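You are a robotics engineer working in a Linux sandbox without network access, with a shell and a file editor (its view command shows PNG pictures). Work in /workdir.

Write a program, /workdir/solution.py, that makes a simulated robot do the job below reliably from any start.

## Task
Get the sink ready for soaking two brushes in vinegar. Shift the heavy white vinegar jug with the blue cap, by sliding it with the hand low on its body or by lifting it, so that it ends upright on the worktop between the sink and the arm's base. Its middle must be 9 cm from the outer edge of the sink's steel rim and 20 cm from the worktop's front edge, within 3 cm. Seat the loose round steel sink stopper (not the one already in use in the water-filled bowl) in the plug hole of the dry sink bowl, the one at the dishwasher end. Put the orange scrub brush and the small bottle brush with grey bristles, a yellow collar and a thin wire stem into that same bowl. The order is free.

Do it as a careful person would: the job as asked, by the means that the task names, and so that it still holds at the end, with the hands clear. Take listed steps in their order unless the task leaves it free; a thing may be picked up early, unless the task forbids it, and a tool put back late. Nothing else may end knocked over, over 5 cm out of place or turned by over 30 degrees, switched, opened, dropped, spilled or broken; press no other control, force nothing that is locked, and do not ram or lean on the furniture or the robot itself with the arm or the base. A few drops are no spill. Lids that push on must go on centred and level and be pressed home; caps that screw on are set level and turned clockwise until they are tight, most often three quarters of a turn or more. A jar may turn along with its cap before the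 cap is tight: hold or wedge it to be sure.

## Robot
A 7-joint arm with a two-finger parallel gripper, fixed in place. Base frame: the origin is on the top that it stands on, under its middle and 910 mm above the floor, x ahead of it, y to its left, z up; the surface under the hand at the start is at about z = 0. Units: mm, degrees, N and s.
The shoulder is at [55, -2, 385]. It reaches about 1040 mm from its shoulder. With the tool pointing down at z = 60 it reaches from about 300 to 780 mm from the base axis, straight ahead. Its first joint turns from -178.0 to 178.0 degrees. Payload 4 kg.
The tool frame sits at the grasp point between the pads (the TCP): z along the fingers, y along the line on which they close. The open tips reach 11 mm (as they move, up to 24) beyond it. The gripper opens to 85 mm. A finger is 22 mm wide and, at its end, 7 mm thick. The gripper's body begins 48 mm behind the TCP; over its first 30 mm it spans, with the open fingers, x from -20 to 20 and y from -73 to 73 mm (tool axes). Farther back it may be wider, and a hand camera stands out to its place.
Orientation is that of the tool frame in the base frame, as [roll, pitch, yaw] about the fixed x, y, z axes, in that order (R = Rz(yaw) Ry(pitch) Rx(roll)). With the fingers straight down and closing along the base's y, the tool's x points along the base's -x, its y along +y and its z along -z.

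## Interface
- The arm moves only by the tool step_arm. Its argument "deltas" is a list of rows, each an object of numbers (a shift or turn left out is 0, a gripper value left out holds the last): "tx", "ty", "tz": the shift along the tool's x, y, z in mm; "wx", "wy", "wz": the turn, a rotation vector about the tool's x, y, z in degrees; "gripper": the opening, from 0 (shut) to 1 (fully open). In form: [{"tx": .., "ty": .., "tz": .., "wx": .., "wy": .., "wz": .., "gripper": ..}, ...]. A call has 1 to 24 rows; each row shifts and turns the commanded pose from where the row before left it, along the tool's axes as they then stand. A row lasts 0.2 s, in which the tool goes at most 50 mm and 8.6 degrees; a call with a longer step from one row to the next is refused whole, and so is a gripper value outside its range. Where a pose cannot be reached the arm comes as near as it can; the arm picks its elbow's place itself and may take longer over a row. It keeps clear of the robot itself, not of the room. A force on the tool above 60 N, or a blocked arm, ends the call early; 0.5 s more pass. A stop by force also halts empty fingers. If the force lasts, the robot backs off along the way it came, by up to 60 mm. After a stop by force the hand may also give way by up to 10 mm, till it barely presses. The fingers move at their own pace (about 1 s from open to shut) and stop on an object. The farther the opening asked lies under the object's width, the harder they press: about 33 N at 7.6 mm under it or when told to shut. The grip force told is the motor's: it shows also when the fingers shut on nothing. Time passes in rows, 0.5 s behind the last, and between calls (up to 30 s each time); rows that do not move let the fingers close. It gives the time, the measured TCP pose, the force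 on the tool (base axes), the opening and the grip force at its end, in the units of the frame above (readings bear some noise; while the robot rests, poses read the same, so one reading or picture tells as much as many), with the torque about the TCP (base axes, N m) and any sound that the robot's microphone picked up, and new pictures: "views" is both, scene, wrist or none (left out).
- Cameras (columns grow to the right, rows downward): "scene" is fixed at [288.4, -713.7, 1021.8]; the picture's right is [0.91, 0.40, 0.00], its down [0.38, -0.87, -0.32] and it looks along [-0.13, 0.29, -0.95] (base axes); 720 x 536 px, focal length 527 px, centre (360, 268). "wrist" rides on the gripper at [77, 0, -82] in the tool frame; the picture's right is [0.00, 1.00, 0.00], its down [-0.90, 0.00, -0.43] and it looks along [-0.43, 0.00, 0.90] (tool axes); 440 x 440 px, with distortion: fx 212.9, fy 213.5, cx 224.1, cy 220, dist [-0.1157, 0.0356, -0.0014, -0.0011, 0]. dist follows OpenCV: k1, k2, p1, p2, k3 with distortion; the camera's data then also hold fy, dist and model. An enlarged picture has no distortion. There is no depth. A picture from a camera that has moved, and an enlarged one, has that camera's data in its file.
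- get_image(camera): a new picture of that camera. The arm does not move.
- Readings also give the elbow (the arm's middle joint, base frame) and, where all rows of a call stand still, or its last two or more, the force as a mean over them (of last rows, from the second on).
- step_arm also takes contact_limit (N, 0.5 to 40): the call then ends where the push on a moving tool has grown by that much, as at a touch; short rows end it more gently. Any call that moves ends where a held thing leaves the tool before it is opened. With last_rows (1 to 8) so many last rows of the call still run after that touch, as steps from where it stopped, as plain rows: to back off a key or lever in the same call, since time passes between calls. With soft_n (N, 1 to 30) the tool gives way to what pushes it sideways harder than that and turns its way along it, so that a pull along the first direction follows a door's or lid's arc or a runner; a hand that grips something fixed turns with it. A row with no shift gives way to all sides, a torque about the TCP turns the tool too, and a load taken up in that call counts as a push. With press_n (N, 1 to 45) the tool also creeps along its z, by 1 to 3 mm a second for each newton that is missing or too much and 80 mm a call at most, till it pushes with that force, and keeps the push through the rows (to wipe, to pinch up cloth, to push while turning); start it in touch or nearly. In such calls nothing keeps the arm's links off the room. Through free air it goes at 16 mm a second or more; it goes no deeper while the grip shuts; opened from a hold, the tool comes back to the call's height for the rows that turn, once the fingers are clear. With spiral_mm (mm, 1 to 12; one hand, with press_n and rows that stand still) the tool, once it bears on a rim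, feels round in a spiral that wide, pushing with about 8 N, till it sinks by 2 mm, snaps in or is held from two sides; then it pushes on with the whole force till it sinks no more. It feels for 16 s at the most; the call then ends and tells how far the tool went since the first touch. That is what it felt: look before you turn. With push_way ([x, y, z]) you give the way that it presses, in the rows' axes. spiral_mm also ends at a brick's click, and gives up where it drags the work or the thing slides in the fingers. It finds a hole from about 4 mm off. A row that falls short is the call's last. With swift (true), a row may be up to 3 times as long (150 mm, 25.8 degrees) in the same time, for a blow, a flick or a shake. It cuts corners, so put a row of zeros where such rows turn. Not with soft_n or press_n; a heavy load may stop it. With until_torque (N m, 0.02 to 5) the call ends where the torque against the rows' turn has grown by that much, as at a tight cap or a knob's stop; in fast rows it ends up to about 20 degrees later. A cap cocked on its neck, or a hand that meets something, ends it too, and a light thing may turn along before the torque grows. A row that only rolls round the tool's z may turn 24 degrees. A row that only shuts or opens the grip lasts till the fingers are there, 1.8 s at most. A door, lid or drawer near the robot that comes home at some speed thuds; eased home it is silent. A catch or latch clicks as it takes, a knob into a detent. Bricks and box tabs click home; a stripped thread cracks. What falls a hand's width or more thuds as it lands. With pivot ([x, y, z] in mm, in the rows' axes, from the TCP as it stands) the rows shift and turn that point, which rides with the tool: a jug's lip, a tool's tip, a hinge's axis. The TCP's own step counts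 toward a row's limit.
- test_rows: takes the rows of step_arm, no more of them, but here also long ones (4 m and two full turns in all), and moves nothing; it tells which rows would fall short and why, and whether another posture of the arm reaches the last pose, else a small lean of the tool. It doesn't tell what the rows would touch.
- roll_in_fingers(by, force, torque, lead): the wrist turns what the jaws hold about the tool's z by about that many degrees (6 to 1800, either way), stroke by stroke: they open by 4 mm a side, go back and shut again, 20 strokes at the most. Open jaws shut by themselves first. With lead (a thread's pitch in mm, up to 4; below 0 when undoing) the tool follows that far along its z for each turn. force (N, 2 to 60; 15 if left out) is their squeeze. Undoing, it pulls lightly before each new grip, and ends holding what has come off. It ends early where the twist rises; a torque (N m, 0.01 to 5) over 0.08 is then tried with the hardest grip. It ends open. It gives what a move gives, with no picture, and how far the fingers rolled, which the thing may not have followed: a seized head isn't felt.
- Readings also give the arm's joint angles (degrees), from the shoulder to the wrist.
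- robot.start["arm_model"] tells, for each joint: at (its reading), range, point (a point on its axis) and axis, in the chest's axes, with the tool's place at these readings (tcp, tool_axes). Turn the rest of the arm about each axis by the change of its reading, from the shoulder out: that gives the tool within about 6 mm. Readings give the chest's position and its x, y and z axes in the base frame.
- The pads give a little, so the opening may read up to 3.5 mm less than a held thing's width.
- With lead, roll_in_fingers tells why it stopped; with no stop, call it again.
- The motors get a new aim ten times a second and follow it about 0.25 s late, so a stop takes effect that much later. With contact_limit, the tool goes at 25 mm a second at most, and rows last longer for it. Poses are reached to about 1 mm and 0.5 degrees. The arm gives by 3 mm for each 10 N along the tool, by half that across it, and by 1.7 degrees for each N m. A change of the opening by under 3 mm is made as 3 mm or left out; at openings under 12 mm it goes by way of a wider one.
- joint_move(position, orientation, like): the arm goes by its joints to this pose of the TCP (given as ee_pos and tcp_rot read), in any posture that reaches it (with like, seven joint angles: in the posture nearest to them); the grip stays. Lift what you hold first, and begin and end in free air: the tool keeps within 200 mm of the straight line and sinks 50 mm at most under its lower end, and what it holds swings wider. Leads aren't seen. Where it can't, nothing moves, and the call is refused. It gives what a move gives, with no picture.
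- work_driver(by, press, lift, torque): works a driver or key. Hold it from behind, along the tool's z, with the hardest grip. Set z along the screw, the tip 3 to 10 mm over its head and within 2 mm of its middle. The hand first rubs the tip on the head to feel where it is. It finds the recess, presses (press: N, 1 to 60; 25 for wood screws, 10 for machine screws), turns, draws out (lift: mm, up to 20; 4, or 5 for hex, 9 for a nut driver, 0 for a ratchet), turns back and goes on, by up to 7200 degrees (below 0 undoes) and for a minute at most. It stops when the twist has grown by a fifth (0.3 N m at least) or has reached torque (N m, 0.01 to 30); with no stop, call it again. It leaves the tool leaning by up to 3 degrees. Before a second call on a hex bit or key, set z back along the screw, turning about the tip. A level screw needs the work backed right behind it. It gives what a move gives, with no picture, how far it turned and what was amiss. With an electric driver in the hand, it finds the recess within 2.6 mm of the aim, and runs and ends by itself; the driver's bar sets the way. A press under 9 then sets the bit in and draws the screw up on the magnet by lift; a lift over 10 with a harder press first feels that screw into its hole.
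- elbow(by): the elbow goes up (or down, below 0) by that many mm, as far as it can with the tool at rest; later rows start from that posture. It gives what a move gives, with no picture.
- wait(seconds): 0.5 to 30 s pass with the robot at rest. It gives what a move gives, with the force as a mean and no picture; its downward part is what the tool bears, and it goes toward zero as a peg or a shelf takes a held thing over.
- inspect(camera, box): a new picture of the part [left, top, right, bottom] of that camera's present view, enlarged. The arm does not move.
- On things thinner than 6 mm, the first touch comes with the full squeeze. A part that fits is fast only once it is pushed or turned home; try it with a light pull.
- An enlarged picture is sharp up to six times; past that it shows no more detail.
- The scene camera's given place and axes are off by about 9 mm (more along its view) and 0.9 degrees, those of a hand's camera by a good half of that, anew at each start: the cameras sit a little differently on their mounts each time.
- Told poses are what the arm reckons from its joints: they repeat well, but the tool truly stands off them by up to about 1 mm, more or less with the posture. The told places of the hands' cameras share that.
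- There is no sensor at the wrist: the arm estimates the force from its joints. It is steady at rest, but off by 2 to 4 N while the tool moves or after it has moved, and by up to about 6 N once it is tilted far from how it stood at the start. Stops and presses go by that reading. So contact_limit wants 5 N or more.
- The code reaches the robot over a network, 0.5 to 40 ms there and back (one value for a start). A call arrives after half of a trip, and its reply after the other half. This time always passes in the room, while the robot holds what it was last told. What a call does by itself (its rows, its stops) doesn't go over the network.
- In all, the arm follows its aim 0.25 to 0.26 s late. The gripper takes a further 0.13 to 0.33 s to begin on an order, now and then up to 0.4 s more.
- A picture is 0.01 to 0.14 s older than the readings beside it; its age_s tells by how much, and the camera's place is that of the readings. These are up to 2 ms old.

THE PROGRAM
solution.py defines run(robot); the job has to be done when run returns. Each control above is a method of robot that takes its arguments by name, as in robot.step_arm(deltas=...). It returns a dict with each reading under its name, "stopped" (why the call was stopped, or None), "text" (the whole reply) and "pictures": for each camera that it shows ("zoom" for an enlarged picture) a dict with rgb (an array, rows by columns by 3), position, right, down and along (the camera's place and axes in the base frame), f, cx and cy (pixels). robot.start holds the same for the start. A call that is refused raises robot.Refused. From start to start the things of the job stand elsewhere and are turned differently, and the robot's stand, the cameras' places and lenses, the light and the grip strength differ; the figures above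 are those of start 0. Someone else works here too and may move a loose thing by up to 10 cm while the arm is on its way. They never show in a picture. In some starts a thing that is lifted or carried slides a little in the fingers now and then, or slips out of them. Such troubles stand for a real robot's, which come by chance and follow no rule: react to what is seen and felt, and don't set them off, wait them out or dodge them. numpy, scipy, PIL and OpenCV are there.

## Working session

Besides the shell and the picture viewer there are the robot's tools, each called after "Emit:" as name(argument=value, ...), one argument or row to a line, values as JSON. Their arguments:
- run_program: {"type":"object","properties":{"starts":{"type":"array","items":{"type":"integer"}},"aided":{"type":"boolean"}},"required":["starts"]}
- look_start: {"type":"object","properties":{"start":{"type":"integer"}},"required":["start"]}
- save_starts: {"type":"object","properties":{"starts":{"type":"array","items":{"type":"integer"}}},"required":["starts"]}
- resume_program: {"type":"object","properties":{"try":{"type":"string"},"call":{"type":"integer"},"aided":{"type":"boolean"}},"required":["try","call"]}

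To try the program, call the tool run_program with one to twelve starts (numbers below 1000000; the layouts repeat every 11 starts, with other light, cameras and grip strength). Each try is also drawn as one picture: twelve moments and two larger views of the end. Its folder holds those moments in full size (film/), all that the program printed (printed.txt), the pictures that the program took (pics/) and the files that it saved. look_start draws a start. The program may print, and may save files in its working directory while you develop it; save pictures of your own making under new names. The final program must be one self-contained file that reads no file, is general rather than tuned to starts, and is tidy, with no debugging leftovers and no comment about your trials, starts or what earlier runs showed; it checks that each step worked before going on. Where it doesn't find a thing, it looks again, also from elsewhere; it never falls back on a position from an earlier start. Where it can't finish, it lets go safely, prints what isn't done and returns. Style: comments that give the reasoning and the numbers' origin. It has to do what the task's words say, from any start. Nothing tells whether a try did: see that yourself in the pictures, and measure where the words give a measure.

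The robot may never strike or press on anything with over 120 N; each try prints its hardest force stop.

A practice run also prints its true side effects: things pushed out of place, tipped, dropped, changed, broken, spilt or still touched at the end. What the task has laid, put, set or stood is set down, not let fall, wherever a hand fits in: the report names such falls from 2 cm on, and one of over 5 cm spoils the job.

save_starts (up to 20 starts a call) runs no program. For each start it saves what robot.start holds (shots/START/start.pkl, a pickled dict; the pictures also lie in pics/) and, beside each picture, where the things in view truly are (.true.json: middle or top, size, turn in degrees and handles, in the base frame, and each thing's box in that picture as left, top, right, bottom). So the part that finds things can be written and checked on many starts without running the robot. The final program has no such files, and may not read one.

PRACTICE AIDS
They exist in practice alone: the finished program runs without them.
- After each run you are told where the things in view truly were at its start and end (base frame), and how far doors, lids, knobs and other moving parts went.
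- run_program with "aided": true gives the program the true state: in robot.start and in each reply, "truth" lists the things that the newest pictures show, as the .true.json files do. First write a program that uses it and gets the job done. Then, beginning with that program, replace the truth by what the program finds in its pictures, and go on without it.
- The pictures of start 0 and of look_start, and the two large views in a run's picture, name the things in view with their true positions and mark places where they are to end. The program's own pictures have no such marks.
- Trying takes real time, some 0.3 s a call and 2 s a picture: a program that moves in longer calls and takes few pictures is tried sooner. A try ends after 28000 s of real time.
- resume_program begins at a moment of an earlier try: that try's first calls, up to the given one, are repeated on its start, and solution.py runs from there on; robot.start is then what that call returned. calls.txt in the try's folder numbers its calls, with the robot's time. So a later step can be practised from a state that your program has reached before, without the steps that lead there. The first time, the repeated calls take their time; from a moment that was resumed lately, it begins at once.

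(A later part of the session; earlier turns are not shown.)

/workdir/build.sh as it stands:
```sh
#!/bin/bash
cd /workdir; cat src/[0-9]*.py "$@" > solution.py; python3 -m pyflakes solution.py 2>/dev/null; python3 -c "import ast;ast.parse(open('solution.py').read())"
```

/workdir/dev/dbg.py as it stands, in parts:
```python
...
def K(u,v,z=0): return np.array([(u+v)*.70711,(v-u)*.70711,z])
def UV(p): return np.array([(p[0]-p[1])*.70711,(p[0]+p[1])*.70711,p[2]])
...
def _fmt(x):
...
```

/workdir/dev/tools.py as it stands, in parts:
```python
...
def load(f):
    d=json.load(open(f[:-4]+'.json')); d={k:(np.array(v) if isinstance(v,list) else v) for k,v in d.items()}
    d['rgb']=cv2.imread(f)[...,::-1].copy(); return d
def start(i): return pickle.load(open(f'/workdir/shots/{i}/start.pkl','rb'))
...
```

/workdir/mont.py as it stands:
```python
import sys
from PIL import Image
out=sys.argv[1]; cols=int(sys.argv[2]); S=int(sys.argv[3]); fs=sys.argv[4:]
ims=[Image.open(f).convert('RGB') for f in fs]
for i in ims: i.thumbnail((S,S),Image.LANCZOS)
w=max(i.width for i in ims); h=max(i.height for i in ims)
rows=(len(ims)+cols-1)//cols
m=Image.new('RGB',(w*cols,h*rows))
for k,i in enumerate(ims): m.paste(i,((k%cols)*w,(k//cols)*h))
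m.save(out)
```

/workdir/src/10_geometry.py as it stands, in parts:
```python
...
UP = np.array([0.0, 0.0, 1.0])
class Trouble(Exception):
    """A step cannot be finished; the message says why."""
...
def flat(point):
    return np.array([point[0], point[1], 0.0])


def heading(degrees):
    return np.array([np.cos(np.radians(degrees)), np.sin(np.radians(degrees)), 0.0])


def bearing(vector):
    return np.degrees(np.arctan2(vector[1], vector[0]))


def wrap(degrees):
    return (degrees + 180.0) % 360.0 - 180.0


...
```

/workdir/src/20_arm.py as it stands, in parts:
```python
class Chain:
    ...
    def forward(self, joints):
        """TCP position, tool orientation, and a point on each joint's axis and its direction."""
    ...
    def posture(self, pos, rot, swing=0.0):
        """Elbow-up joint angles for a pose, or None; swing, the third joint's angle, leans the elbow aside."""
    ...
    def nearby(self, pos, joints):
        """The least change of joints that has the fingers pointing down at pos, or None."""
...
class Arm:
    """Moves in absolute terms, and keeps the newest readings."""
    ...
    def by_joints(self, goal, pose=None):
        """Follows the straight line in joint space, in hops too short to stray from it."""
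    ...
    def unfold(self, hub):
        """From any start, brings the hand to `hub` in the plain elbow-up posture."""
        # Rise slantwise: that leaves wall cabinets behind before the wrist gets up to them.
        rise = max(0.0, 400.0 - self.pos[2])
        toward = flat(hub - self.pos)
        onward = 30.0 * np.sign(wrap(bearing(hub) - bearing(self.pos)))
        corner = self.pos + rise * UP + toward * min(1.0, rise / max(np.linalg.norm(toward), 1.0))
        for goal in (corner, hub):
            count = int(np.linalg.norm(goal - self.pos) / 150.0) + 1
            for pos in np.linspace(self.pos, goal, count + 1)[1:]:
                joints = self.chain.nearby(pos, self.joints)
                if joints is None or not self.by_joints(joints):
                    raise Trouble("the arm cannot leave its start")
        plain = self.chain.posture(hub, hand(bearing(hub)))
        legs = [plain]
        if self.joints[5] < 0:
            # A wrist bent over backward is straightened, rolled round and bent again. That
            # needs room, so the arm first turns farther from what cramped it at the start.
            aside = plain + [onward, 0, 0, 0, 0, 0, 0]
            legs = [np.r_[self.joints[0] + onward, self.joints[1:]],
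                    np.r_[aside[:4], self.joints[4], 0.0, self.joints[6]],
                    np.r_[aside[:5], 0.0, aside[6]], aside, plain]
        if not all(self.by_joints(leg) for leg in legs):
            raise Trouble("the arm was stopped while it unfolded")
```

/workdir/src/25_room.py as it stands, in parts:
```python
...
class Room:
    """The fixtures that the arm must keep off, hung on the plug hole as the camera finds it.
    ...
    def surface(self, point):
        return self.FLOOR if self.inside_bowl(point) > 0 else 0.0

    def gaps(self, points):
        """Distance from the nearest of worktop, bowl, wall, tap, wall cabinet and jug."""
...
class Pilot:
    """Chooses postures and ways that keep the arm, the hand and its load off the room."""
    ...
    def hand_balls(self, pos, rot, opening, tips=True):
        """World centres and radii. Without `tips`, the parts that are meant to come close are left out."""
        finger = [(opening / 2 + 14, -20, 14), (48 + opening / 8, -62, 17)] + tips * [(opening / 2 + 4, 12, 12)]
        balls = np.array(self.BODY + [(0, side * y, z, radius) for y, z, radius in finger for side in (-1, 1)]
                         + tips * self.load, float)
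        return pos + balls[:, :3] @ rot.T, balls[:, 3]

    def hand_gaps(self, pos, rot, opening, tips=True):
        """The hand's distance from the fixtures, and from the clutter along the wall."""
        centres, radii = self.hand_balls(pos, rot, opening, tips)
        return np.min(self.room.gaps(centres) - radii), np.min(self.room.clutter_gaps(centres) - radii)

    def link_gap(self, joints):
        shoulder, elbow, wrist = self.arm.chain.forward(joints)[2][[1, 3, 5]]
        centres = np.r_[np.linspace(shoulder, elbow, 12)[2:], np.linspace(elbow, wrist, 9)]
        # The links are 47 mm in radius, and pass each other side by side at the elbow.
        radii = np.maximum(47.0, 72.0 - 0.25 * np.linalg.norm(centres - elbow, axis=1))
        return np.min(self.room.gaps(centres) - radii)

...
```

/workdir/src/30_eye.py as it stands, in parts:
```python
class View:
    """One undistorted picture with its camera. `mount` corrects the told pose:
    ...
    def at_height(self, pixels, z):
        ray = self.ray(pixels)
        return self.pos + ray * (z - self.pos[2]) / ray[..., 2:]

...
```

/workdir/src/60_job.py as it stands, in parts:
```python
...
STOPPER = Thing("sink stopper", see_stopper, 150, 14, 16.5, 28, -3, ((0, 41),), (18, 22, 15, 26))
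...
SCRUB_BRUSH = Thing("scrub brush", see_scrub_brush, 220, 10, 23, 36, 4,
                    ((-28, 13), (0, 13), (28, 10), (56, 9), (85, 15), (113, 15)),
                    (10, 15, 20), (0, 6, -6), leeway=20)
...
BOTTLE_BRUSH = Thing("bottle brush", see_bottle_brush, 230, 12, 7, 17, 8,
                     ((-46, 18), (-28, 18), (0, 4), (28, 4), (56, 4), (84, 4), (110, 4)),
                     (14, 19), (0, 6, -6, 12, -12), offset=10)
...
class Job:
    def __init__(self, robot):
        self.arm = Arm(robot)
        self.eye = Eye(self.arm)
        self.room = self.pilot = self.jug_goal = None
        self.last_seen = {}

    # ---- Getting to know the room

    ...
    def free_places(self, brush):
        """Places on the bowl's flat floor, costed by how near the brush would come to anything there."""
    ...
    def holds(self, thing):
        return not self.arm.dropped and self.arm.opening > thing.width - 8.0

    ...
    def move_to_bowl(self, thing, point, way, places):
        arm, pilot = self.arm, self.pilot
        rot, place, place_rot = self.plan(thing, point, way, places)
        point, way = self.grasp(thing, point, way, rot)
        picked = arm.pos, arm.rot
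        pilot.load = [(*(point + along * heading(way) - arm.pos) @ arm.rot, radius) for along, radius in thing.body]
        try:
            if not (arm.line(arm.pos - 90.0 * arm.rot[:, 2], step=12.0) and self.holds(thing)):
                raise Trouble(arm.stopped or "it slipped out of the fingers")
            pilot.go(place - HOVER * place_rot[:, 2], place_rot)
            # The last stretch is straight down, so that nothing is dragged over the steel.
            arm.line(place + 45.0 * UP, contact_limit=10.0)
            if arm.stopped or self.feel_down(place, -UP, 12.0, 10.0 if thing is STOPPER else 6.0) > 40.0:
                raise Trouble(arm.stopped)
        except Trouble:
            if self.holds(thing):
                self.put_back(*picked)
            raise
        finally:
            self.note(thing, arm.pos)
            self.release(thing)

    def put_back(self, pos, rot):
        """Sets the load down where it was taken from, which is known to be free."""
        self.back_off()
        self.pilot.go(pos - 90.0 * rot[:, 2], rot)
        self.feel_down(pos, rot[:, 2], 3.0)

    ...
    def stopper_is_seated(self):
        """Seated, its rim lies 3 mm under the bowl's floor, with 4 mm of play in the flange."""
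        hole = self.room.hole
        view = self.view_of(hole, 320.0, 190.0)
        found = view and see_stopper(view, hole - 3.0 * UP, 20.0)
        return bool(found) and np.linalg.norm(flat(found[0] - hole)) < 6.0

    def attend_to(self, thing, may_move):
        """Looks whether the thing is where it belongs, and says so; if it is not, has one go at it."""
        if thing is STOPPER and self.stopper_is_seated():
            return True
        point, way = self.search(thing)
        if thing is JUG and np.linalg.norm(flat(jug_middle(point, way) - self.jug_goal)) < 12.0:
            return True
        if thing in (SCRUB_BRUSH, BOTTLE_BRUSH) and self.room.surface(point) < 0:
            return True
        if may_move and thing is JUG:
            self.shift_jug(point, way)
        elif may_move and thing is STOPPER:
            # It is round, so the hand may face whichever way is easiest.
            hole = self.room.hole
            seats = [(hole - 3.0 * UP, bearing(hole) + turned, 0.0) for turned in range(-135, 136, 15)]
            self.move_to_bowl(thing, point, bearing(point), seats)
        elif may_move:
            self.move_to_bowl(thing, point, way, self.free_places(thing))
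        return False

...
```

View /workdir/runs/021_start23/film.png

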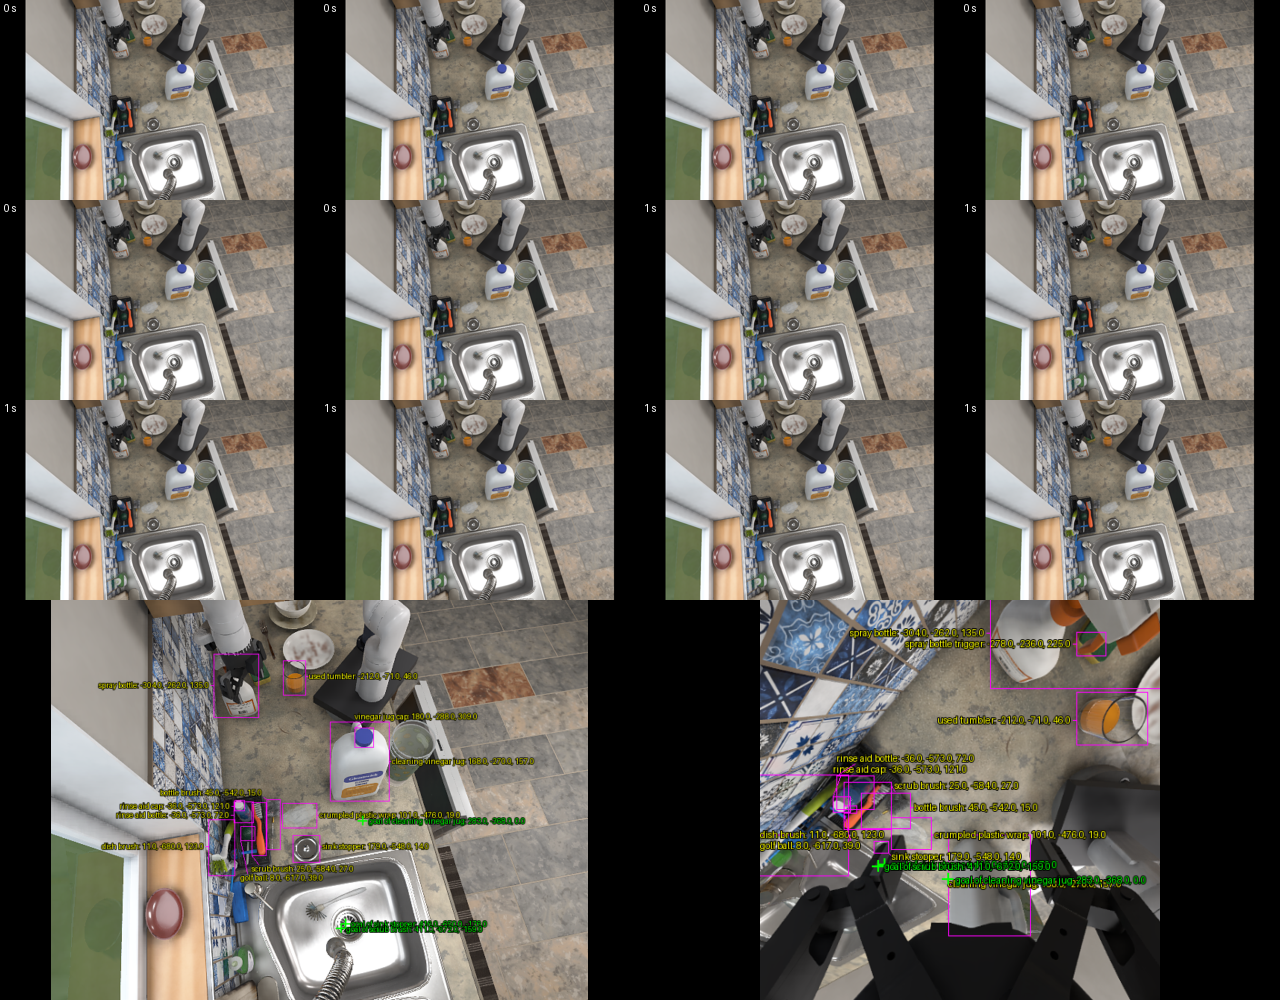

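```bash
cd /workdir; cut -c1-200 runs/021_start20/trace.txt | sed -n 4,14p; cut -c1-200 runs/021_start12/trace.txt | sed -n 15,30p;  cut -c1-200 runs/021_start22/trace.txt | sed -n 18,30p; ls runs/021_start20/pics | grep png | tr '\n' ' '
```

```text
search(sink stopper) -> ([ 517.5 -241.3   14. ], 0.0)  cpu0
plan(sink stopper) -> (hand(-40,18,-0), [ 746.8 -163.8 -136.8], hand(-57,18,-0))  cpu0
take_aim(sink stopper) -> ([ 515.7 -240.5   14. ], 0.0)  cpu1
feel_down([ 507.5 -241.3   39.2]) -> 0.1 F[ 0.1 -0.4  0.9] w28.1 el[ 292. -202.  620.] cpu0
  shut w16.5 at [ 507.3 -241.8   40. ]
  STOP t88.8 [ 480.5 -243.9  124.3] w0.0 q[-88.  44.  -4. 105. -29.  21.  72.] stopped in row 8: the held thing left the tool; the commande
search(sink stopper) -> ([ 428.8 -167.8   14. ], 0.0)  cpu0
plan(sink stopper) !! no grip suits both where it lies and where it is to go 
search(sink stopper) -> ([ 432.2 -167.    14. ], 0.0)  cpu0
plan(sink stopper) !! no grip suits both where it lies and where it is to go 
search(sink stopper) -> ([ 432.5 -167.3   14. ], 0.0)  cpu0
feel_down([ 690.2  -55.4 -130.2]) -> 0.8 F[ 0.1  0.6 -0.3] w22.8 el[454. -32. 430.] cpu0
search(scrub brush) -> ([ 703.2  -55.9 -149. ], -47.2)  cpu0
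search(bottle brush) -> ([ 406.  -351.9   12. ], -52.1)  cpu0
plan(bottle brush) -> (hand(-52,14,-6), [ 788.2 -106.7 -132. ], hand(-60,19,-0))  cpu1
take_aim(bottle brush) -> ([ 405.8 -350.5   12. ], -52.8)  cpu0
feel_down([ 412.2 -349.7   27.4]) -> -0.1 F[ 0.6 -1.2  1.3] w16.4 el[ 252. -238.  619.] cpu0
  shut w6.9 at [ 412.5 -350.1   27.4]
  STOP t192.0 [ 391.5 -338.3  113.5] w0.0 q[-97.  44.  -2. 108. -16.  14.  58.] the held thing left the tool; the commanded pose is now the 
search(bottle brush) -> ([ 481.2 -352.6   12. ], -47.7)  cpu0
plan(bottle brush) -> (hand(-48,14,-12), [ 788.2 -106.7 -132. ], hand(-60,19,-0))  cpu1
take_aim(bottle brush) -> ([ 479.9 -355.    12. ], -47.3)  cpu0
feel_down([ 486.2 -352.    27.1]) -> 1.1 F[0.8 1.  0.4] w16.8 el[ 307. -200.  605.] cpu0
  shut w6.9 at [ 485.6 -352.5   28.2]
feel_down([ 788.2 -106.7 -132. ]) -> -1.3 F[-1.7  0.6  0.8] w6.9 el[454. -41. 363.] cpu0
search(bottle brush) -> ([ 766.3 -144.4 -147. ], -54.7)  cpu0
search(vinegar jug) -> ([330.5 -77.1 317. ], 128.0)  cpu0
search(scrub brush) -> ([ 768.3  -55.1 -149. ], -46.5)  cpu0
search(bottle brush) -> ([ 404.4 -349.7   12. ], -52.6)  cpu0
plan(bottle brush) -> (hand(-53,14,-6), [ 738.7  -96.1 -131.6], hand(-60,14,-0))  cpu0
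take_aim(bottle brush) -> ([ 404.4 -350.    12. ], -53.5)  cpu0
feel_down([ 410.8 -349.3   27.4]) -> 19.4 F[-4.5 -1.2  0.9] w16.7 el[ 244. -229.  635.] cpu0
search(bottle brush) -> ([ 402.4 -338.8   12. ], -51.5)  cpu0
plan(bottle brush) -> (hand(-51,14,-6), [ 738.7  -96.1 -131.6], hand(-60,14,-0))  cpu0
take_aim(bottle brush) -> ([ 399.6 -339.7   12. ], -52.0)  cpu0
feel_down([ 405.9 -338.9   27.4]) -> 0.6 F[-2.  -2.   2.4] w16.7 el[ 249. -237.  622.] cpu0
  shut w6.8 at [ 404.3 -338.    27.5]
feel_down([ 738.7  -96.1 -131.6]) -> -1.9 F[ 0.4 -2.1  2.3] w6.8 el[455. -40. 396.] cpu0
search(bottle brush) -> ([ 728.9  -93.5 -147. ], -57.6)  cpu0
search(vinegar jug) -> ([ 316.2 -102.9  317. ], -120.0)  cpu0
000_scene.png 000_wrist.png 008_zoom.png 009_zoom.png 010_zoom.png 013_zoom.png 015_zoom.png 018_zoom.png 022_zoom.png 026_zoom.png 029_zoom.png 034_zoom.png 038_zoom.png 040_zoom.png 044_zoom.png 048_zoom.png 051_zoom.png 065_zoom.png 068_zoom.png 072_zoom.png 076_zoom.png 079_zoom.png 083_zoom.png 087_zoom.png 090_zoom.png 094_zoom.png 097_zoom.png 101_zoom.png 104_zoom.png 107_zoom.png 109_zoom.png 114_zoom.png 116_zoom.png 134_zoom.png 137_zoom.png 139_zoom.png 144_zoom.png 147_zoom.png 164_zoom.png 167_zoom.png 171_zoom.png 184_zoom.png 
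```

```bash
cd /workdir; cat > dev/t22.py <<'EOF'
from tools import *
class R: pass
exec(open('dbg.py').read().split('def _trace')[0])
rows=[]
for i in range(60):
    r=R(); r.start=start(i); a=Arm(r)
    P=Pilot(a,Room(K(753.8,-165.5,-159),-45.))
    cam=UV(a.pos+a.rot@np.array([77,0,-82.])); 
    c,rad=P.hand_balls(a.pos,a.rot,85)
    g=P.room.gaps(c)-rad
    print(i,UV(a.pos).round(),_fmt(a.rot),'cam',cam.round(),'q',a.joints.round(),'gap',g.min().round(),g.argmin(),P.link_gap(a.joints).round())
EOF
cd dev; python3 t22.py; cat ../runs/021_start23/calls.txt
```

```text
0 [ 134. -351.  268.] hand(180,-0,0) cam [  80. -406.  350.] q [ -73.   63.  103.  108.  119.  -93. -175.] gap -15.0 5 -2.0
1 [ 193. -417.  381.] hand(180,-0,0) cam [ 139. -471.  463.] q [-100.   26.   27.   80.  -12.   77.  -53.] gap -2.0 8 5.0
2 [503. 205. 316.] hand(180,0,-0) cam [449. 151. 398.] q [  -5.   31.   32.   86.  -17.   68. -139.] gap 292.0 14 200.0
3 [490. 168. 332.] hand(180,0,-0) cam [436. 114. 414.] q [ -12.   26.   27.   89.  -12.   68. -139.] gap 308.0 14 193.0
4 [541. -49. 325.] hand(-180,-0,0) cam [ 487. -104.  407.] q [ -53.   30.    4.   81.   -2.   69. -123.] gap 188.0 12 162.0
5 [ 473. -153.  309.] hand(-180,0,0) cam [ 418. -207.  391.] q [ -68.   27.    2.   90.   -1.   63. -110.] gap 227.0 12 120.0
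6 [ 208. -410.  304.] hand(180,-0,0) cam [ 154. -464.  386.] q [-108.   28.   12.   88.   -6.   64.  -60.] gap 5.0 8 -13.0
7 [ 138. -350.  295.] hand(180,-0,-0) cam [  84. -404.  377.] q [-86.  25.  50. 105. 158. -60. 144.] gap -11.0 5 3.0
8 [ 372. -288.  331.] hand(180,-0,-0) cam [ 318. -342.  413.] q [-88.  25.   4.  89.  -2.  66. -88.] gap 127.0 8 56.0
9 [ 416. -195.  389.] hand(-180,0,0) cam [ 362. -249.  471.] q [ -74.   19.    4.   86.   -2.   75. -101.] gap 220.0 8 94.0
10 [ 421. -242.  321.] hand(-180,0,0) cam [ 367. -297.  403.] q [-80.  26.   4.  88.  -2.  65. -96.] gap 173.0 8 82.0
11 [ 353. -295.  363.] hand(-180,0,0) cam [ 299. -349.  445.] q [-90.  22.   4.  86.  -2.  71. -86.] gap 121.0 8 52.0
12 [ 402. -145.  337.] hand(-180,-0,-0) cam [ 347. -199.  419.] q [ -70.   17.    4.  100.   -1.   64. -106.] gap 227.0 7 106.0
13 [555. 104. 299.] hand(-180,-0,-0) cam [501.  50. 381.] q [ -30.   33.   13.   82.   -8.   66. -136.] gap 275.0 14 185.0
14 [ 306. -343.  381.] hand(180,0,-0) cam [ 252. -397.  463.] q [-99.  23.   3.  82.  -1.  75. -78.] gap 72.0 8 26.0
15 [ 287. -359.  330.] hand(180,-0,0) cam [ 233. -413.  412.] q [-100.   26.    6.   88.   -3.   67.  -74.] gap 56.0 8 18.0
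16 [ 324. -321.  334.] hand(-180,-0,-0) cam [ 270. -375.  416.] q [-94.  24.   4.  90.  -2.  66. -81.] gap 94.0 8 36.0
17 [ 336. -331.  369.] hand(180,0,0) cam [ 282. -386.  451.] q [-94.  24.   4.  82.  -2.  74. -81.] gap 83.0 8 37.0
18 [ 438. -141.  326.] hand(180,0,-0) cam [ 383. -195.  408.] q [ -67.   22.    4.   95.   -2.   64. -108.] gap 263.0 12 113.0
19 [ 210. -379.  378.] hand(-180,-0,-0) cam [ 156. -434.  460.] q [-111.   21.    4.   85.   -1.   73.  -65.] gap 35.0 8 -12.0
20 [451. -53. 342.] hand(-180,-0,-0) cam [ 397. -107.  424.] q [ -55.   18.    5.   96.   -2.   65. -120.] gap 268.0 12 141.0
21 [425.  51. 306.] hand(180,-0,0) cam [371.  -4. 388.] q [ -40.   16.    6.  107.   -2.   57. -134.] gap 282.0 14 169.0
22 [ 371. -272.  372.] hand(180,0,-0) cam [ 316. -326.  454.] q [-86.  22.   4.  86.  -1.  73. -90.] gap 143.0 8 62.0
23 [ 142. -348.  331.] hand(-180,0,0) cam [  88. -403.  413.] q [-106.   17.   19.  101.   -6.   63.  -52.] gap -26.0 7 -21.0
24 [ 232. -387.  350.] hand(-180,0,0) cam [ 178. -441.  432.] q [-108.   24.    4.   86.   -2.   70.  -67.] gap 28.0 8 -10.0
25 [ 139. -349.  268.] hand(180,0,0) cam [  85. -404.  350.] q [-87.  27.  49. 108. 155. -56. 146.] gap -9.0 5 4.0
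26 [498. -19. 388.] hand(180,-0,0) cam [444. -74. 470.] q [ -49.   22.    6.   83.   -2.   76. -125.] gap 240.0 12 162.0
27 [ 345. -297.  371.] hand(180,0,0) cam [ 290. -351.  453.] q [-91.  22.   3.  86.  -1.  72. -85.] gap 118.0 8 50.0
28 [ 418. -202.  309.] hand(180,0,-0) cam [ 364. -256.  391.] q [ -75.   24.    5.   94.   -2.   62. -100.] gap 213.0 8 94.0
29 [543. -20. 317.] hand(-180,0,0) cam [489. -74. 399.] q [ -50.   30.    4.   82.   -2.   68. -126.] gap 203.0 12 166.0
30 [ 544. -112.  291.] hand(180,-0,0) cam [ 489. -166.  373.] q [ -58.   34.    7.   80.   -4.   66. -114.] gap 162.0 12 155.0
31 [ 233. -397.  315.] hand(180,0,-0) cam [ 178. -451.  397.] q [-108.   27.    6.   88.   -3.   65.  -66.] gap 18.0 8 -11.0
32 [537.  79. 384.] hand(-180,0,-0) cam [483.  25. 466.] q [ -31.   27.   16.   76.   -7.   78. -133.] gap 278.0 12 182.0
33 [ 384. -254.  306.] hand(-180,-0,-0) cam [ 329. -308.  388.] q [-83.  25.   4.  94.  -2.  61. -92.] gap 161.0 8 70.0
34 [ 422. -253.  317.] hand(-180,-0,-0) cam [ 367. -307.  399.] q [-81.  28.   3.  87.  -2.  65. -96.] gap 162.0 8 78.0
35 [431.  24. 373.] hand(180,-0,0) cam [376. -31. 455.] q [ -42.   13.    8.   98.   -2.   69. -130.] gap 295.0 6 156.0
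36 [ 206. -368.  327.] hand(180,0,-0) cam [ 151. -423.  409.] q [-110.   22.    5.   94.   -2.   64.  -65.] gap 31.0 7 -11.0
37 [ 255. -382.  295.] hand(180,0,0) cam [ 201. -437.  377.] q [-106.   28.    4.   90.   -2.   61.  -69.] gap 32.0 8 -6.0
38 [537. 102. 369.] hand(-180,-0,-0) cam [482.  48. 451.] q [ -26.   28.   21.   78.  -10.   76. -134.] gap 297.0 12 186.0
39 [528. 129. 393.] hand(180,0,-0) cam [473.  75. 475.] q [ -17.   27.   29.   76.  -13.   80. -134.] gap 324.0 12 190.0
40 [506. 198. 369.] hand(180,-0,0) cam [451. 144. 451.] q [  -4.   28.   36.   80.  -17.   77. -139.] gap 345.0 15 199.0
41 [533. 106. 360.] hand(-180,-0,0) cam [478.  52. 442.] q [ -23.   28.   24.   80.  -11.   74. -133.] gap 302.0 12 187.0
42 [ 214. -406.  331.] hand(-180,0,-0) cam [ 160. -461.  413.] q [-108.   27.    9.   86.   -4.   68.  -62.] gap 8.0 8 -13.0
43 [ 290. -354.  397.] hand(-180,0,0) cam [ 236. -409.  479.] q [-95.  22.  12.  80.  -5.  78. -73.] gap 60.0 8 32.0
44 [537. -78. 331.] hand(-180,0,0) cam [ 483. -132.  413.] q [ -52.   30.   11.   80.   -6.   70. -116.] gap 178.0 12 163.0
45 [524. 144. 387.] hand(-180,-0,-0) cam [470.  89. 469.] q [ -15.   28.   31.   77.  -14.   79. -135.] gap 338.0 12 192.0
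46 [519. 161. 311.] hand(180,-0,0) cam [464. 107. 393.] q [ -15.   30.   26.   86.  -14.   67. -137.] gap 287.0 14 194.0
47 [ 494. -208.  298.] hand(-180,0,0) cam [ 440. -262.  380.] q [ -74.   33.    0.   81.   -0.   66. -106.] gap 200.0 9 114.0
48 [ 202. -413.  368.] hand(180,-0,0) cam [ 148. -468.  450.] q [-110.   25.   10.   81.   -4.   74.  -60.] gap 2.0 8 -20.0
49 [ 427. -172.  363.] hand(-180,-0,0) cam [ 373. -227.  445.] q [ -71.   20.    4.   90.   -2.   70. -104.] gap 243.0 8 102.0
50 [454.  41. 360.] hand(180,-0,0) cam [400. -13. 442.] q [ -43.   17.    3.   96.   -1.   68. -134.] gap 311.0 12 162.0
51 [ 306. -343.  296.] hand(-180,-0,0) cam [ 252. -398.  378.] q [-98.  27.   4.  92.  -2.  61. -77.] gap 72.0 8 21.0
52 [ 300. -379.  367.] hand(-180,-0,-0) cam [ 245. -433.  449.] q [-92.  27.  19.  79.  -9.  75. -69.] gap 36.0 8 41.0
53 [ 407. -213.  326.] hand(180,-0,-0) cam [ 352. -268.  408.] q [-77.  23.   5.  93.  -2.  64. -98.] gap 201.0 8 87.0
54 [ 433. -155.  320.] hand(-180,-0,-0) cam [ 379. -209.  402.] q [ -69.   22.    4.   96.   -2.   62. -106.] gap 259.0 7 110.0
55 [420.  25. 290.] hand(-180,-0,-0) cam [365. -29. 372.] q [ -45.   17.    4.  109.   -1.   54. -131.] gap 266.0 14 159.0
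56 [494. -67. 369.] hand(180,0,-0) cam [ 439. -121.  451.] q [ -56.   23.    5.   84.   -2.   73. -120.] gap 223.0 12 147.0
57 [440. -86. 384.] hand(-180,0,0) cam [ 386. -140.  466.] q [ -60.   16.    4.   91.   -1.   72. -116.] gap 269.0 12 126.0
58 [544. 181. 292.] hand(-180,-0,-0) cam [490. 126. 374.] q [ -15.   35.   26.   82.  -16.   67. -138.] gap 268.0 14 197.0
59 [ 372. -270.  354.] hand(180,0,-0) cam [ 317. -324.  436.] q [-86.  22.   4.  88.  -2.  70. -90.] gap 145.0 8 62.0
1 1.2 s joint_move
```

```bash
cd /workdir; python3 mont.py pics/m.png 3 520 runs/021_start20/pics/{051,065,068,072,076,079}_zoom.png
```

```text
(no output)
```

View /workdir/pics/m.png

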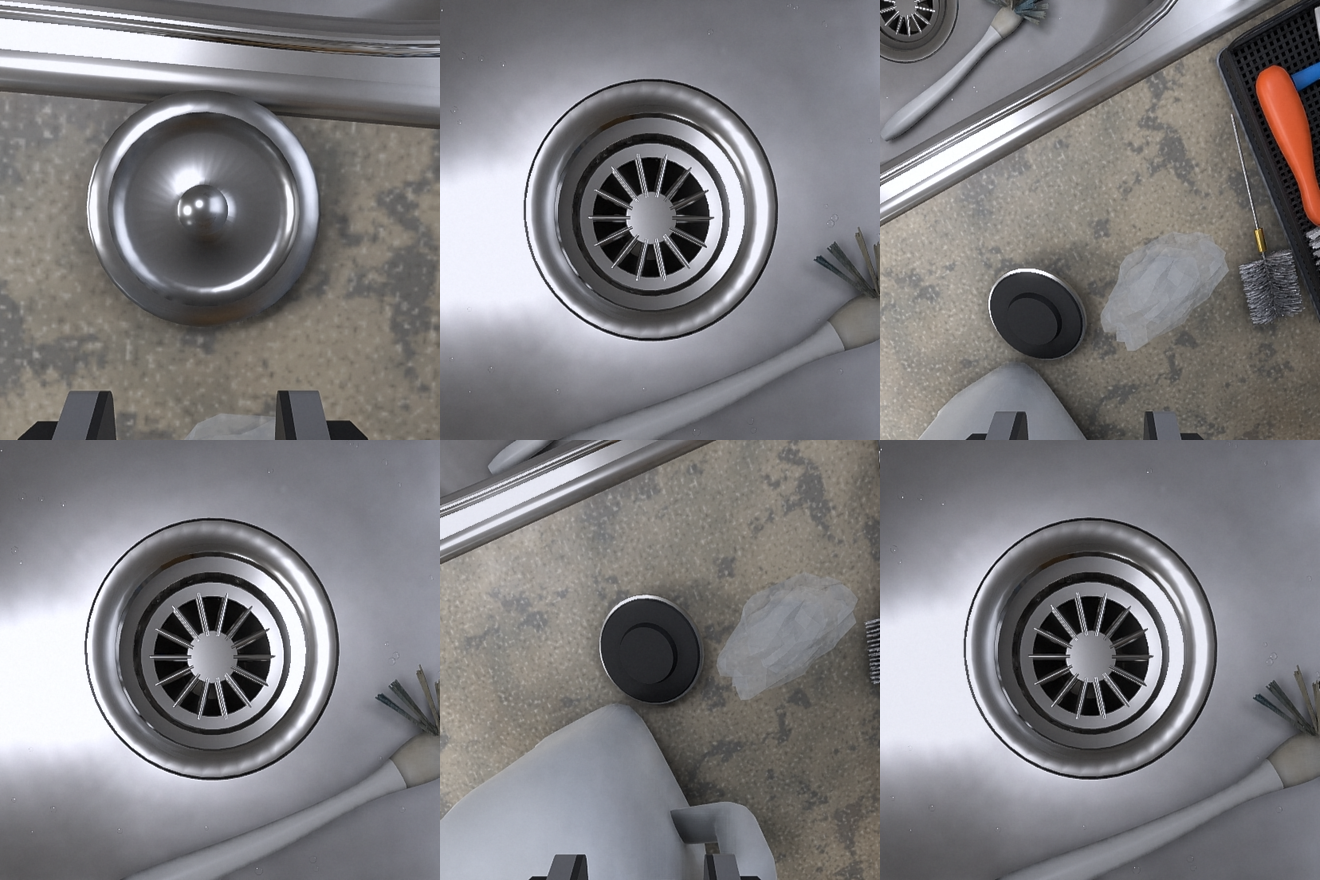

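```bash
cd /workdir; python3 - <<'EOF'
p='src/20_arm.py'; s=open(p).read()
a=s.index('        # Rise slantwise'); b=s.index('            count = int(np.linalg.norm(goal - self.pos) / 150.0) + 1')
s=s[:a]+'''        # Far from the hub the hand may start under a wall cabinet's edge, near it over the jug. So it
        # goes level while it is over 250 mm away, and then rises slantwise.
        rise, toward = max(0.0, 400.0 - self.pos[2]), flat(hub - self.pos)
        away = max(np.linalg.norm(toward), 1.0)
        level = np.clip(away - 250.0, 0.0, 60.0)
        corners = [self.pos + toward * level / away, self.pos + toward * min(1.0, (level + rise) / away) + rise * UP]
        onward = 30.0 * np.sign(wrap(bearing(hub) - bearing(self.pos)))
        for goal in corners + [hub]:
'''+s[b:]
s=s.replace("count = int(np.linalg.norm(goal - self.pos) / 150.0) + 1","count = int(np.ceil((np.linalg.norm(goal - self.pos) - 3.0) / 150.0))")
open(p,'w').write(s)
EOF
sed -n '/def unfold/,$p' src/20_arm.py
cat > dev/unf.py <<'EOF'


def run(robot):
    arm=Arm(robot)
    scene = View(robot.start["pictures"]["scene"])
    way = bearing(scene.at_height(scene.centre, 0.0))
    old=arm._note
    def note(r): old(r); print(np.round([(arm.pos[0]-arm.pos[1])*.707,(arm.pos[0]+arm.pos[1])*.707,arm.pos[2]]),arm.force,arm.stopped)
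    arm._note=note
    arm.unfold(420.0 * heading(way) + 450.0 * UP)
EOF
./build.sh dev/unf.py
```

```text
    def unfold(self, hub):
        """From any start, brings the hand to `hub` in the plain elbow-up posture."""
        # Far from the hub the hand may start under a wall cabinet's edge, near it over the jug. So it
        # goes level while it is over 250 mm away, and then rises slantwise.
        rise, toward = max(0.0, 400.0 - self.pos[2]), flat(hub - self.pos)
        away = max(np.linalg.norm(toward), 1.0)
        level = np.clip(away - 250.0, 0.0, 60.0)
        corners = [self.pos + toward * level / away, self.pos + toward * min(1.0, (level + rise) / away) + rise * UP]
        onward = 30.0 * np.sign(wrap(bearing(hub) - bearing(self.pos)))
        for goal in corners + [hub]:
            count = int(np.ceil((np.linalg.norm(goal - self.pos) - 3.0) / 150.0))
            for pos in np.linspace(self.pos, goal, count + 1)[1:]:
                joints = self.chain.nearby(pos, self.joints)
                if joints is None or not self.by_joints(joints):
                    raise Trouble("the arm cannot leave its start")
        plain = self.chain.posture(hub, hand(bearing(hub)))
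        legs = [plain]
        if self.joints[5] < 0:
            # A wrist bent over backward is straightened, rolled round and bent again. That
            # needs room, so the arm first turns farther from what cramped it at the start.
            aside = plain + [onward, 0, 0, 0, 0, 0, 0]
            legs = [np.r_[self.joints[0] + onward, self.joints[1:]],
                    np.r_[aside[:4], self.joints[4], 0.0, self.joints[6]],
                    np.r_[aside[:5], 0.0, aside[6]], aside, plain]
        if not all(self.by_joints(leg) for leg in legs):
            raise Trouble("the arm was stopped while it unfolded")
```

Emit:
save_starts(
  starts=[60,61,62,63,64,65,66,67,68,69,70,71,72,73,74,75,76,77,78,79],
)

```text
shots/60: start.pkl, pics/000_scene.true.json, pics/000_wrist.true.json
shots/61: start.pkl, pics/000_scene.true.json, pics/000_wrist.true.json
shots/62: start.pkl, pics/000_scene.true.json, pics/000_wrist.true.json
shots/63: start.pkl, pics/000_scene.true.json, pics/000_wrist.true.json
shots/64: start.pkl, pics/000_scene.true.json, pics/000_wrist.true.json
shots/65: start.pkl, pics/000_scene.true.json, pics/000_wrist.true.json
shots/66: start.pkl, pics/000_scene.true.json, pics/000_wrist.true.json
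shots/67: start.pkl, pics/000_scene.true.json, pics/000_wrist.true.json
shots/68: start.pkl, pics/000_scene.true.json, pics/000_wrist.true.json
shots/69: start.pkl, pics/000_scene.true.json, pics/000_wrist.true.json
shots/70: start.pkl, pics/000_scene.true.json, pics/000_wrist.true.json
shots/71: start.pkl, pics/000_scene.true.json, pics/000_wrist.true.json
shots/72: start.pkl, pics/000_scene.true.json, pics/000_wrist.true.json
shots/73: start.pkl, pics/000_scene.true.json, pics/000_wrist.true.json
shots/74: start.pkl, pics/000_scene.true.json, pics/000_wrist.true.json
shots/75: start.pkl, pics/000_scene.true.json, pics/000_wrist.true.json
shots/76: start.pkl, pics/000_scene.true.json, pics/000_wrist.true.json
shots/77: start.pkl, pics/000_scene.true.json, pics/000_wrist.true.json
shots/78: start.pkl, pics/000_scene.true.json, pics/000_wrist.true.json
shots/79: start.pkl, pics/000_scene.true.json, pics/000_wrist.true.json
```

```bash
cd /workdir; cat > dev/t23.py <<'EOF'
from tools import *
class R: pass
res=[]
for i in range(80):
    r=R(); r.start=start(i); a=Arm(r)
    P=Pilot(a,Room(K(753.8,-165.5,-159),-45.))
    T=json.load(open(f'/workdir/shots/{i}/pics/000_scene.true.json')); T=T if isinstance(T,list) else T['things']
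    cap=[t for t in T if t['name']=='vinegar jug cap'] or [dict(centre=[150,-310,317])]
    P.room.jug=np.r_[cap[0]['centre'][:2],317.]
    path=[]
    def bj(goal,pose=None):
        path.extend(np.linspace(a.joints,goal,12)); a.joints=goal; a.pos,a.rot=a.chain.forward(goal)[:2]; return True
    a.by_joints=bj
    scene=View(r.start['pictures']['scene']); way=bearing(scene.at_height(scene.centre,0.))
    p0=UV(a.pos).round(); a.unfold(420*heading(way)+450*UP)
    g=np.array([(P.hand_gaps(*a.chain.forward(q)[:2],85)[0],P.link_gap(q)) for q in path])
    if g.min()<12: print(i,p0,'hub',UV(a.pos).round(),'start',g[0].round(),'min',g.min(axis=0).round(),g.argmin(axis=0),len(path))
EOF
cd dev; python3 t23.py
```

```text
0 [ 134. -351.  268.] hub [ 382. -174.  450.] start [-15.  -2.] min [-15.  -2.] [0 0] 108
1 [ 193. -417.  381.] hub [ 380. -178.  450.] start [-2.  5.] min [-2.  5.] [0 0] 60
6 [ 208. -410.  304.] hub [ 349. -233.  450.] start [  5. -13.] min [  5. -13.] [0 0] 36
7 [ 138. -350.  295.] hub [ 382. -174.  450.] start [-11.   3.] min [-11.   3.] [0 0] 108
19 [ 210. -379.  378.] hub [ 375. -190.  450.] start [ 35. -12.] min [ 35. -12.] [0 0] 48
23 [ 142. -348.  331.] hub [ 376. -187.  450.] start [-26. -21.] min [-26. -21.] [0 0] 60
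24 [ 232. -387.  350.] hub [ 398. -134.  450.] start [ 28. -10.] min [ 28. -10.] [0 0] 60
25 [ 139. -349.  268.] hub [ 407. -103.  450.] start [-9.  4.] min [-9.  4.] [0 0] 120
31 [ 233. -397.  315.] hub [ 407. -104.  450.] start [ 18. -11.] min [ 18. -11.] [0 0] 60
36 [ 206. -368.  327.] hub [ 377. -185.  450.] start [ 31. -11.] min [ 31. -11.] [0 0] 48
37 [ 255. -382.  295.] hub [ 388. -160.  450.] start [33. -6.] min [33. -6.] [0 0] 60
42 [ 214. -406.  331.] hub [ 404. -113.  450.] start [  8. -13.] min [  8. -13.] [0 0] 60
48 [ 202. -413.  368.] hub [ 399. -130.  450.] start [  2. -20.] min [  2. -20.] [0 0] 60
64 [ 153. -344.  297.] hub [ 392. -152.  450.] start [  4. -27.] min [  4. -27.] [0 0] 60
71 [ 189. -378.  340.] hub [ 402. -122.  450.] start [ 14. -21.] min [ 14. -21.] [0 0] 60
74 [435. -70. 294.] hub [ 385. -167.  450.] start [ -0. 141.] min [ -0. 101.] [ 0 35] 36
78 [ 293. -406.  334.] hub [ 405. -110.  450.] start [ 9. 27.] min [ 9. 27.] [0 0] 60
```

Emit:
run_program(
  starts=[23],
)

```text
start 23: the program ran to its end; ended at 9 s after 5 calls; force stops 0; side effects: none; picture: runs/023_start23/film.png
truly, at the start (base frame, mm): cleaning vinegar jug middle [168.0, -270.0, 157.0], turned 136.0 degrees; sink-side worktop top [293.0, -364.0, 0.0], turned 135.0 degrees; sink stopper middle [179.0, -548.0, 14.0], turned -39.0 degrees; right plug hole top [416.0, -650.0, -176.0], turned 135.0 degrees; bottle brush middle [45.0, -542.0, 15.0], turned 126.0 degrees; right sink bowl top [411.0, -672.0, -159.0], turned 135.0 degrees; scrub brush middle [25.0, -584.0, 27.0], turned 135.0 degrees; spray bottle trigger middle [-278.0, -236.0, 225.0], turned to -0.0 degrees (shut 0.0, open 20.0); spray bottle middle [-304.0, -262.0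, 135.0], turned -135.0 degrees; rinse aid cap middle [-36.0, -573.0, 121.0], turned 135.0 degrees; vinegar jug cap middle [180.0, -288.0, 309.0], turned 136.0 degrees; rinse aid bottle middle [-36.0, -573.0, 72.0], turned 135.0 degrees; used tumbler middle [-212.0, -71.0, 46.0], turned 135.0 degrees; crumpled plastic wrap middle [101.0, -476.0, 19.0]; dish brush middle [11.0, -680.0, 123.0], turned -45.0 degrees; golf ball middle [8.0, -617.0, 39.0], turned 135.0 degrees
truly, at the end (base frame, mm): cleaning vinegar jug middle [168.0, -270.0, 157.0], turned 136.0 degrees; sink-side worktop top [293.0, -364.0, 0.0], turned 135.0 degrees; sink stopper middle [179.0, -548.0, 14.0], turned -39.0 degrees; right plug hole top [416.0, -650.0, -176.0], turned 135.0 degrees; bottle brush middle [45.0, -542.0, 15.0], turned 126.0 degrees; right sink bowl top [411.0, -672.0, -159.0], turned 135.0 degrees; scrub brush middle [25.0, -584.0, 27.0], turned 135.0 degrees; vinegar jug cap middle [180.0, -288.0, 309.0], turned 136.0 degrees; rinse aid cap middle [-36.0, -573.0, 121.0], turned 135.0 degrees; big plastic cup middle [280.0, -175.0, 142.0], turned 180.0 degrees; big plastic cup middle [280.0, -175.0, 122.0], turned 112.0 degrees; dish brush middle [11.0, -680.0, 123.0], turned -45.0 degrees; crumpled plastic wrap middle [101.0, -476.0, 19.0]; big plastic cup middle [280.0, -175.0, 103.0], turned 135.0 degrees
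truly, parts that move: spray bottle trigger turns from 0 (shut) to 20 (open) degrees: -0 at the start, -0 to -0 on the way, -0 at the end
[ 170. -329.  330.] [-2.5  1.4 -1.1] None
[ 227. -290.  400.] [-1.1  2.8 -0.8] None
[ 301. -239.  426.] [-2.3  2.2 -1.2] None
[ 376. -187.  450.] [ 0.8  1.2 -0.8] None
[ 376. -187.  450.] [-1.1  2.1  0.1] None
```

```bash
cd /workdir; python3 - <<'EOF'
p='src/20_arm.py'; s=open(p).read()
a=s.index('    def unfold('); b=s.index('        plain = self.chain.posture(hub')
s=s[:a]+'''    def rise_to(self, hub):
        """Takes the hand to `hub` in whatever posture the arm has. True unless something stopped it."""
        # Far from the hub the hand may start at a wall cabinet's edge, near it beside the jug. So it
        # first goes level, but not within 250 mm of the hub, and then rises slantwise.
        rise, toward = max(0.0, 400.0 - self.pos[2]), flat(hub - self.pos)
        away = max(np.linalg.norm(toward), 1.0)
        level = np.clip(away - 250.0, 0.0, 60.0)
        corners = [self.pos + toward * level / away, self.pos + toward * min(1.0, (level + rise) / away) + rise * UP]
        for goal in corners + [hub]:
            count = int(np.ceil((np.linalg.norm(goal - self.pos) - 3.0) / 150.0))
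            for pos in np.linspace(self.pos, goal, count + 1)[1:]:
                joints = self.chain.nearby(pos, self.joints)
                if joints is None or not self.by_joints(joints):
                    return False
        return True

    def unfold(self, hub):
        """From any start, brings the hand to `hub` in the plain elbow-up posture."""
        onward = 30.0 * np.sign(wrap(bearing(hub) - bearing(self.pos)))
        if not any(self.rise_to(hub) for _ in range(3)):
            raise Trouble("the arm cannot leave its start")
'''+s[b:]
open(p,'w').write(s)
p='src/60_job.py'; s=open(p).read()
s=s.replace("        self.last_seen = {}\n","        self.last_seen = {}\n        self.fallen = set()  # what has slipped out of the fingers, and is yet to be set down properly\n")
s=s.replace('''            if self.holds(thing):
                self.put_back(*picked)
            raise
        finally:''','''            if self.holds(thing):
                self.put_back(*picked)
            raise
        finally:
            self.fallen = self.fallen - {thing} if self.holds(thing) else self.fallen | {thing}''')
s=s.replace('''        if thing is STOPPER and self.stopper_is_seated():''','''        settled = not (may_move and thing in self.fallen)
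        if thing is STOPPER and settled and self.stopper_is_seated():''')
s=s.replace('''        if thing in (SCRUB_BRUSH, BOTTLE_BRUSH) and self.room.surface(point) < 0:''','''        in_bowl = self.room.surface(point) < 0
        if thing in (SCRUB_BRUSH, BOTTLE_BRUSH) and settled and in_bowl:''')
s=s.replace("self.move_to_bowl(thing, point, way, self.free_places(thing))","self.move_to_bowl(thing, point, way, [(point, way, 0.0)] if in_bowl else self.free_places(thing))")
open(p,'w').write(s)
EOF
./build.sh dev/dbg.py
```

```text
(no output)
```

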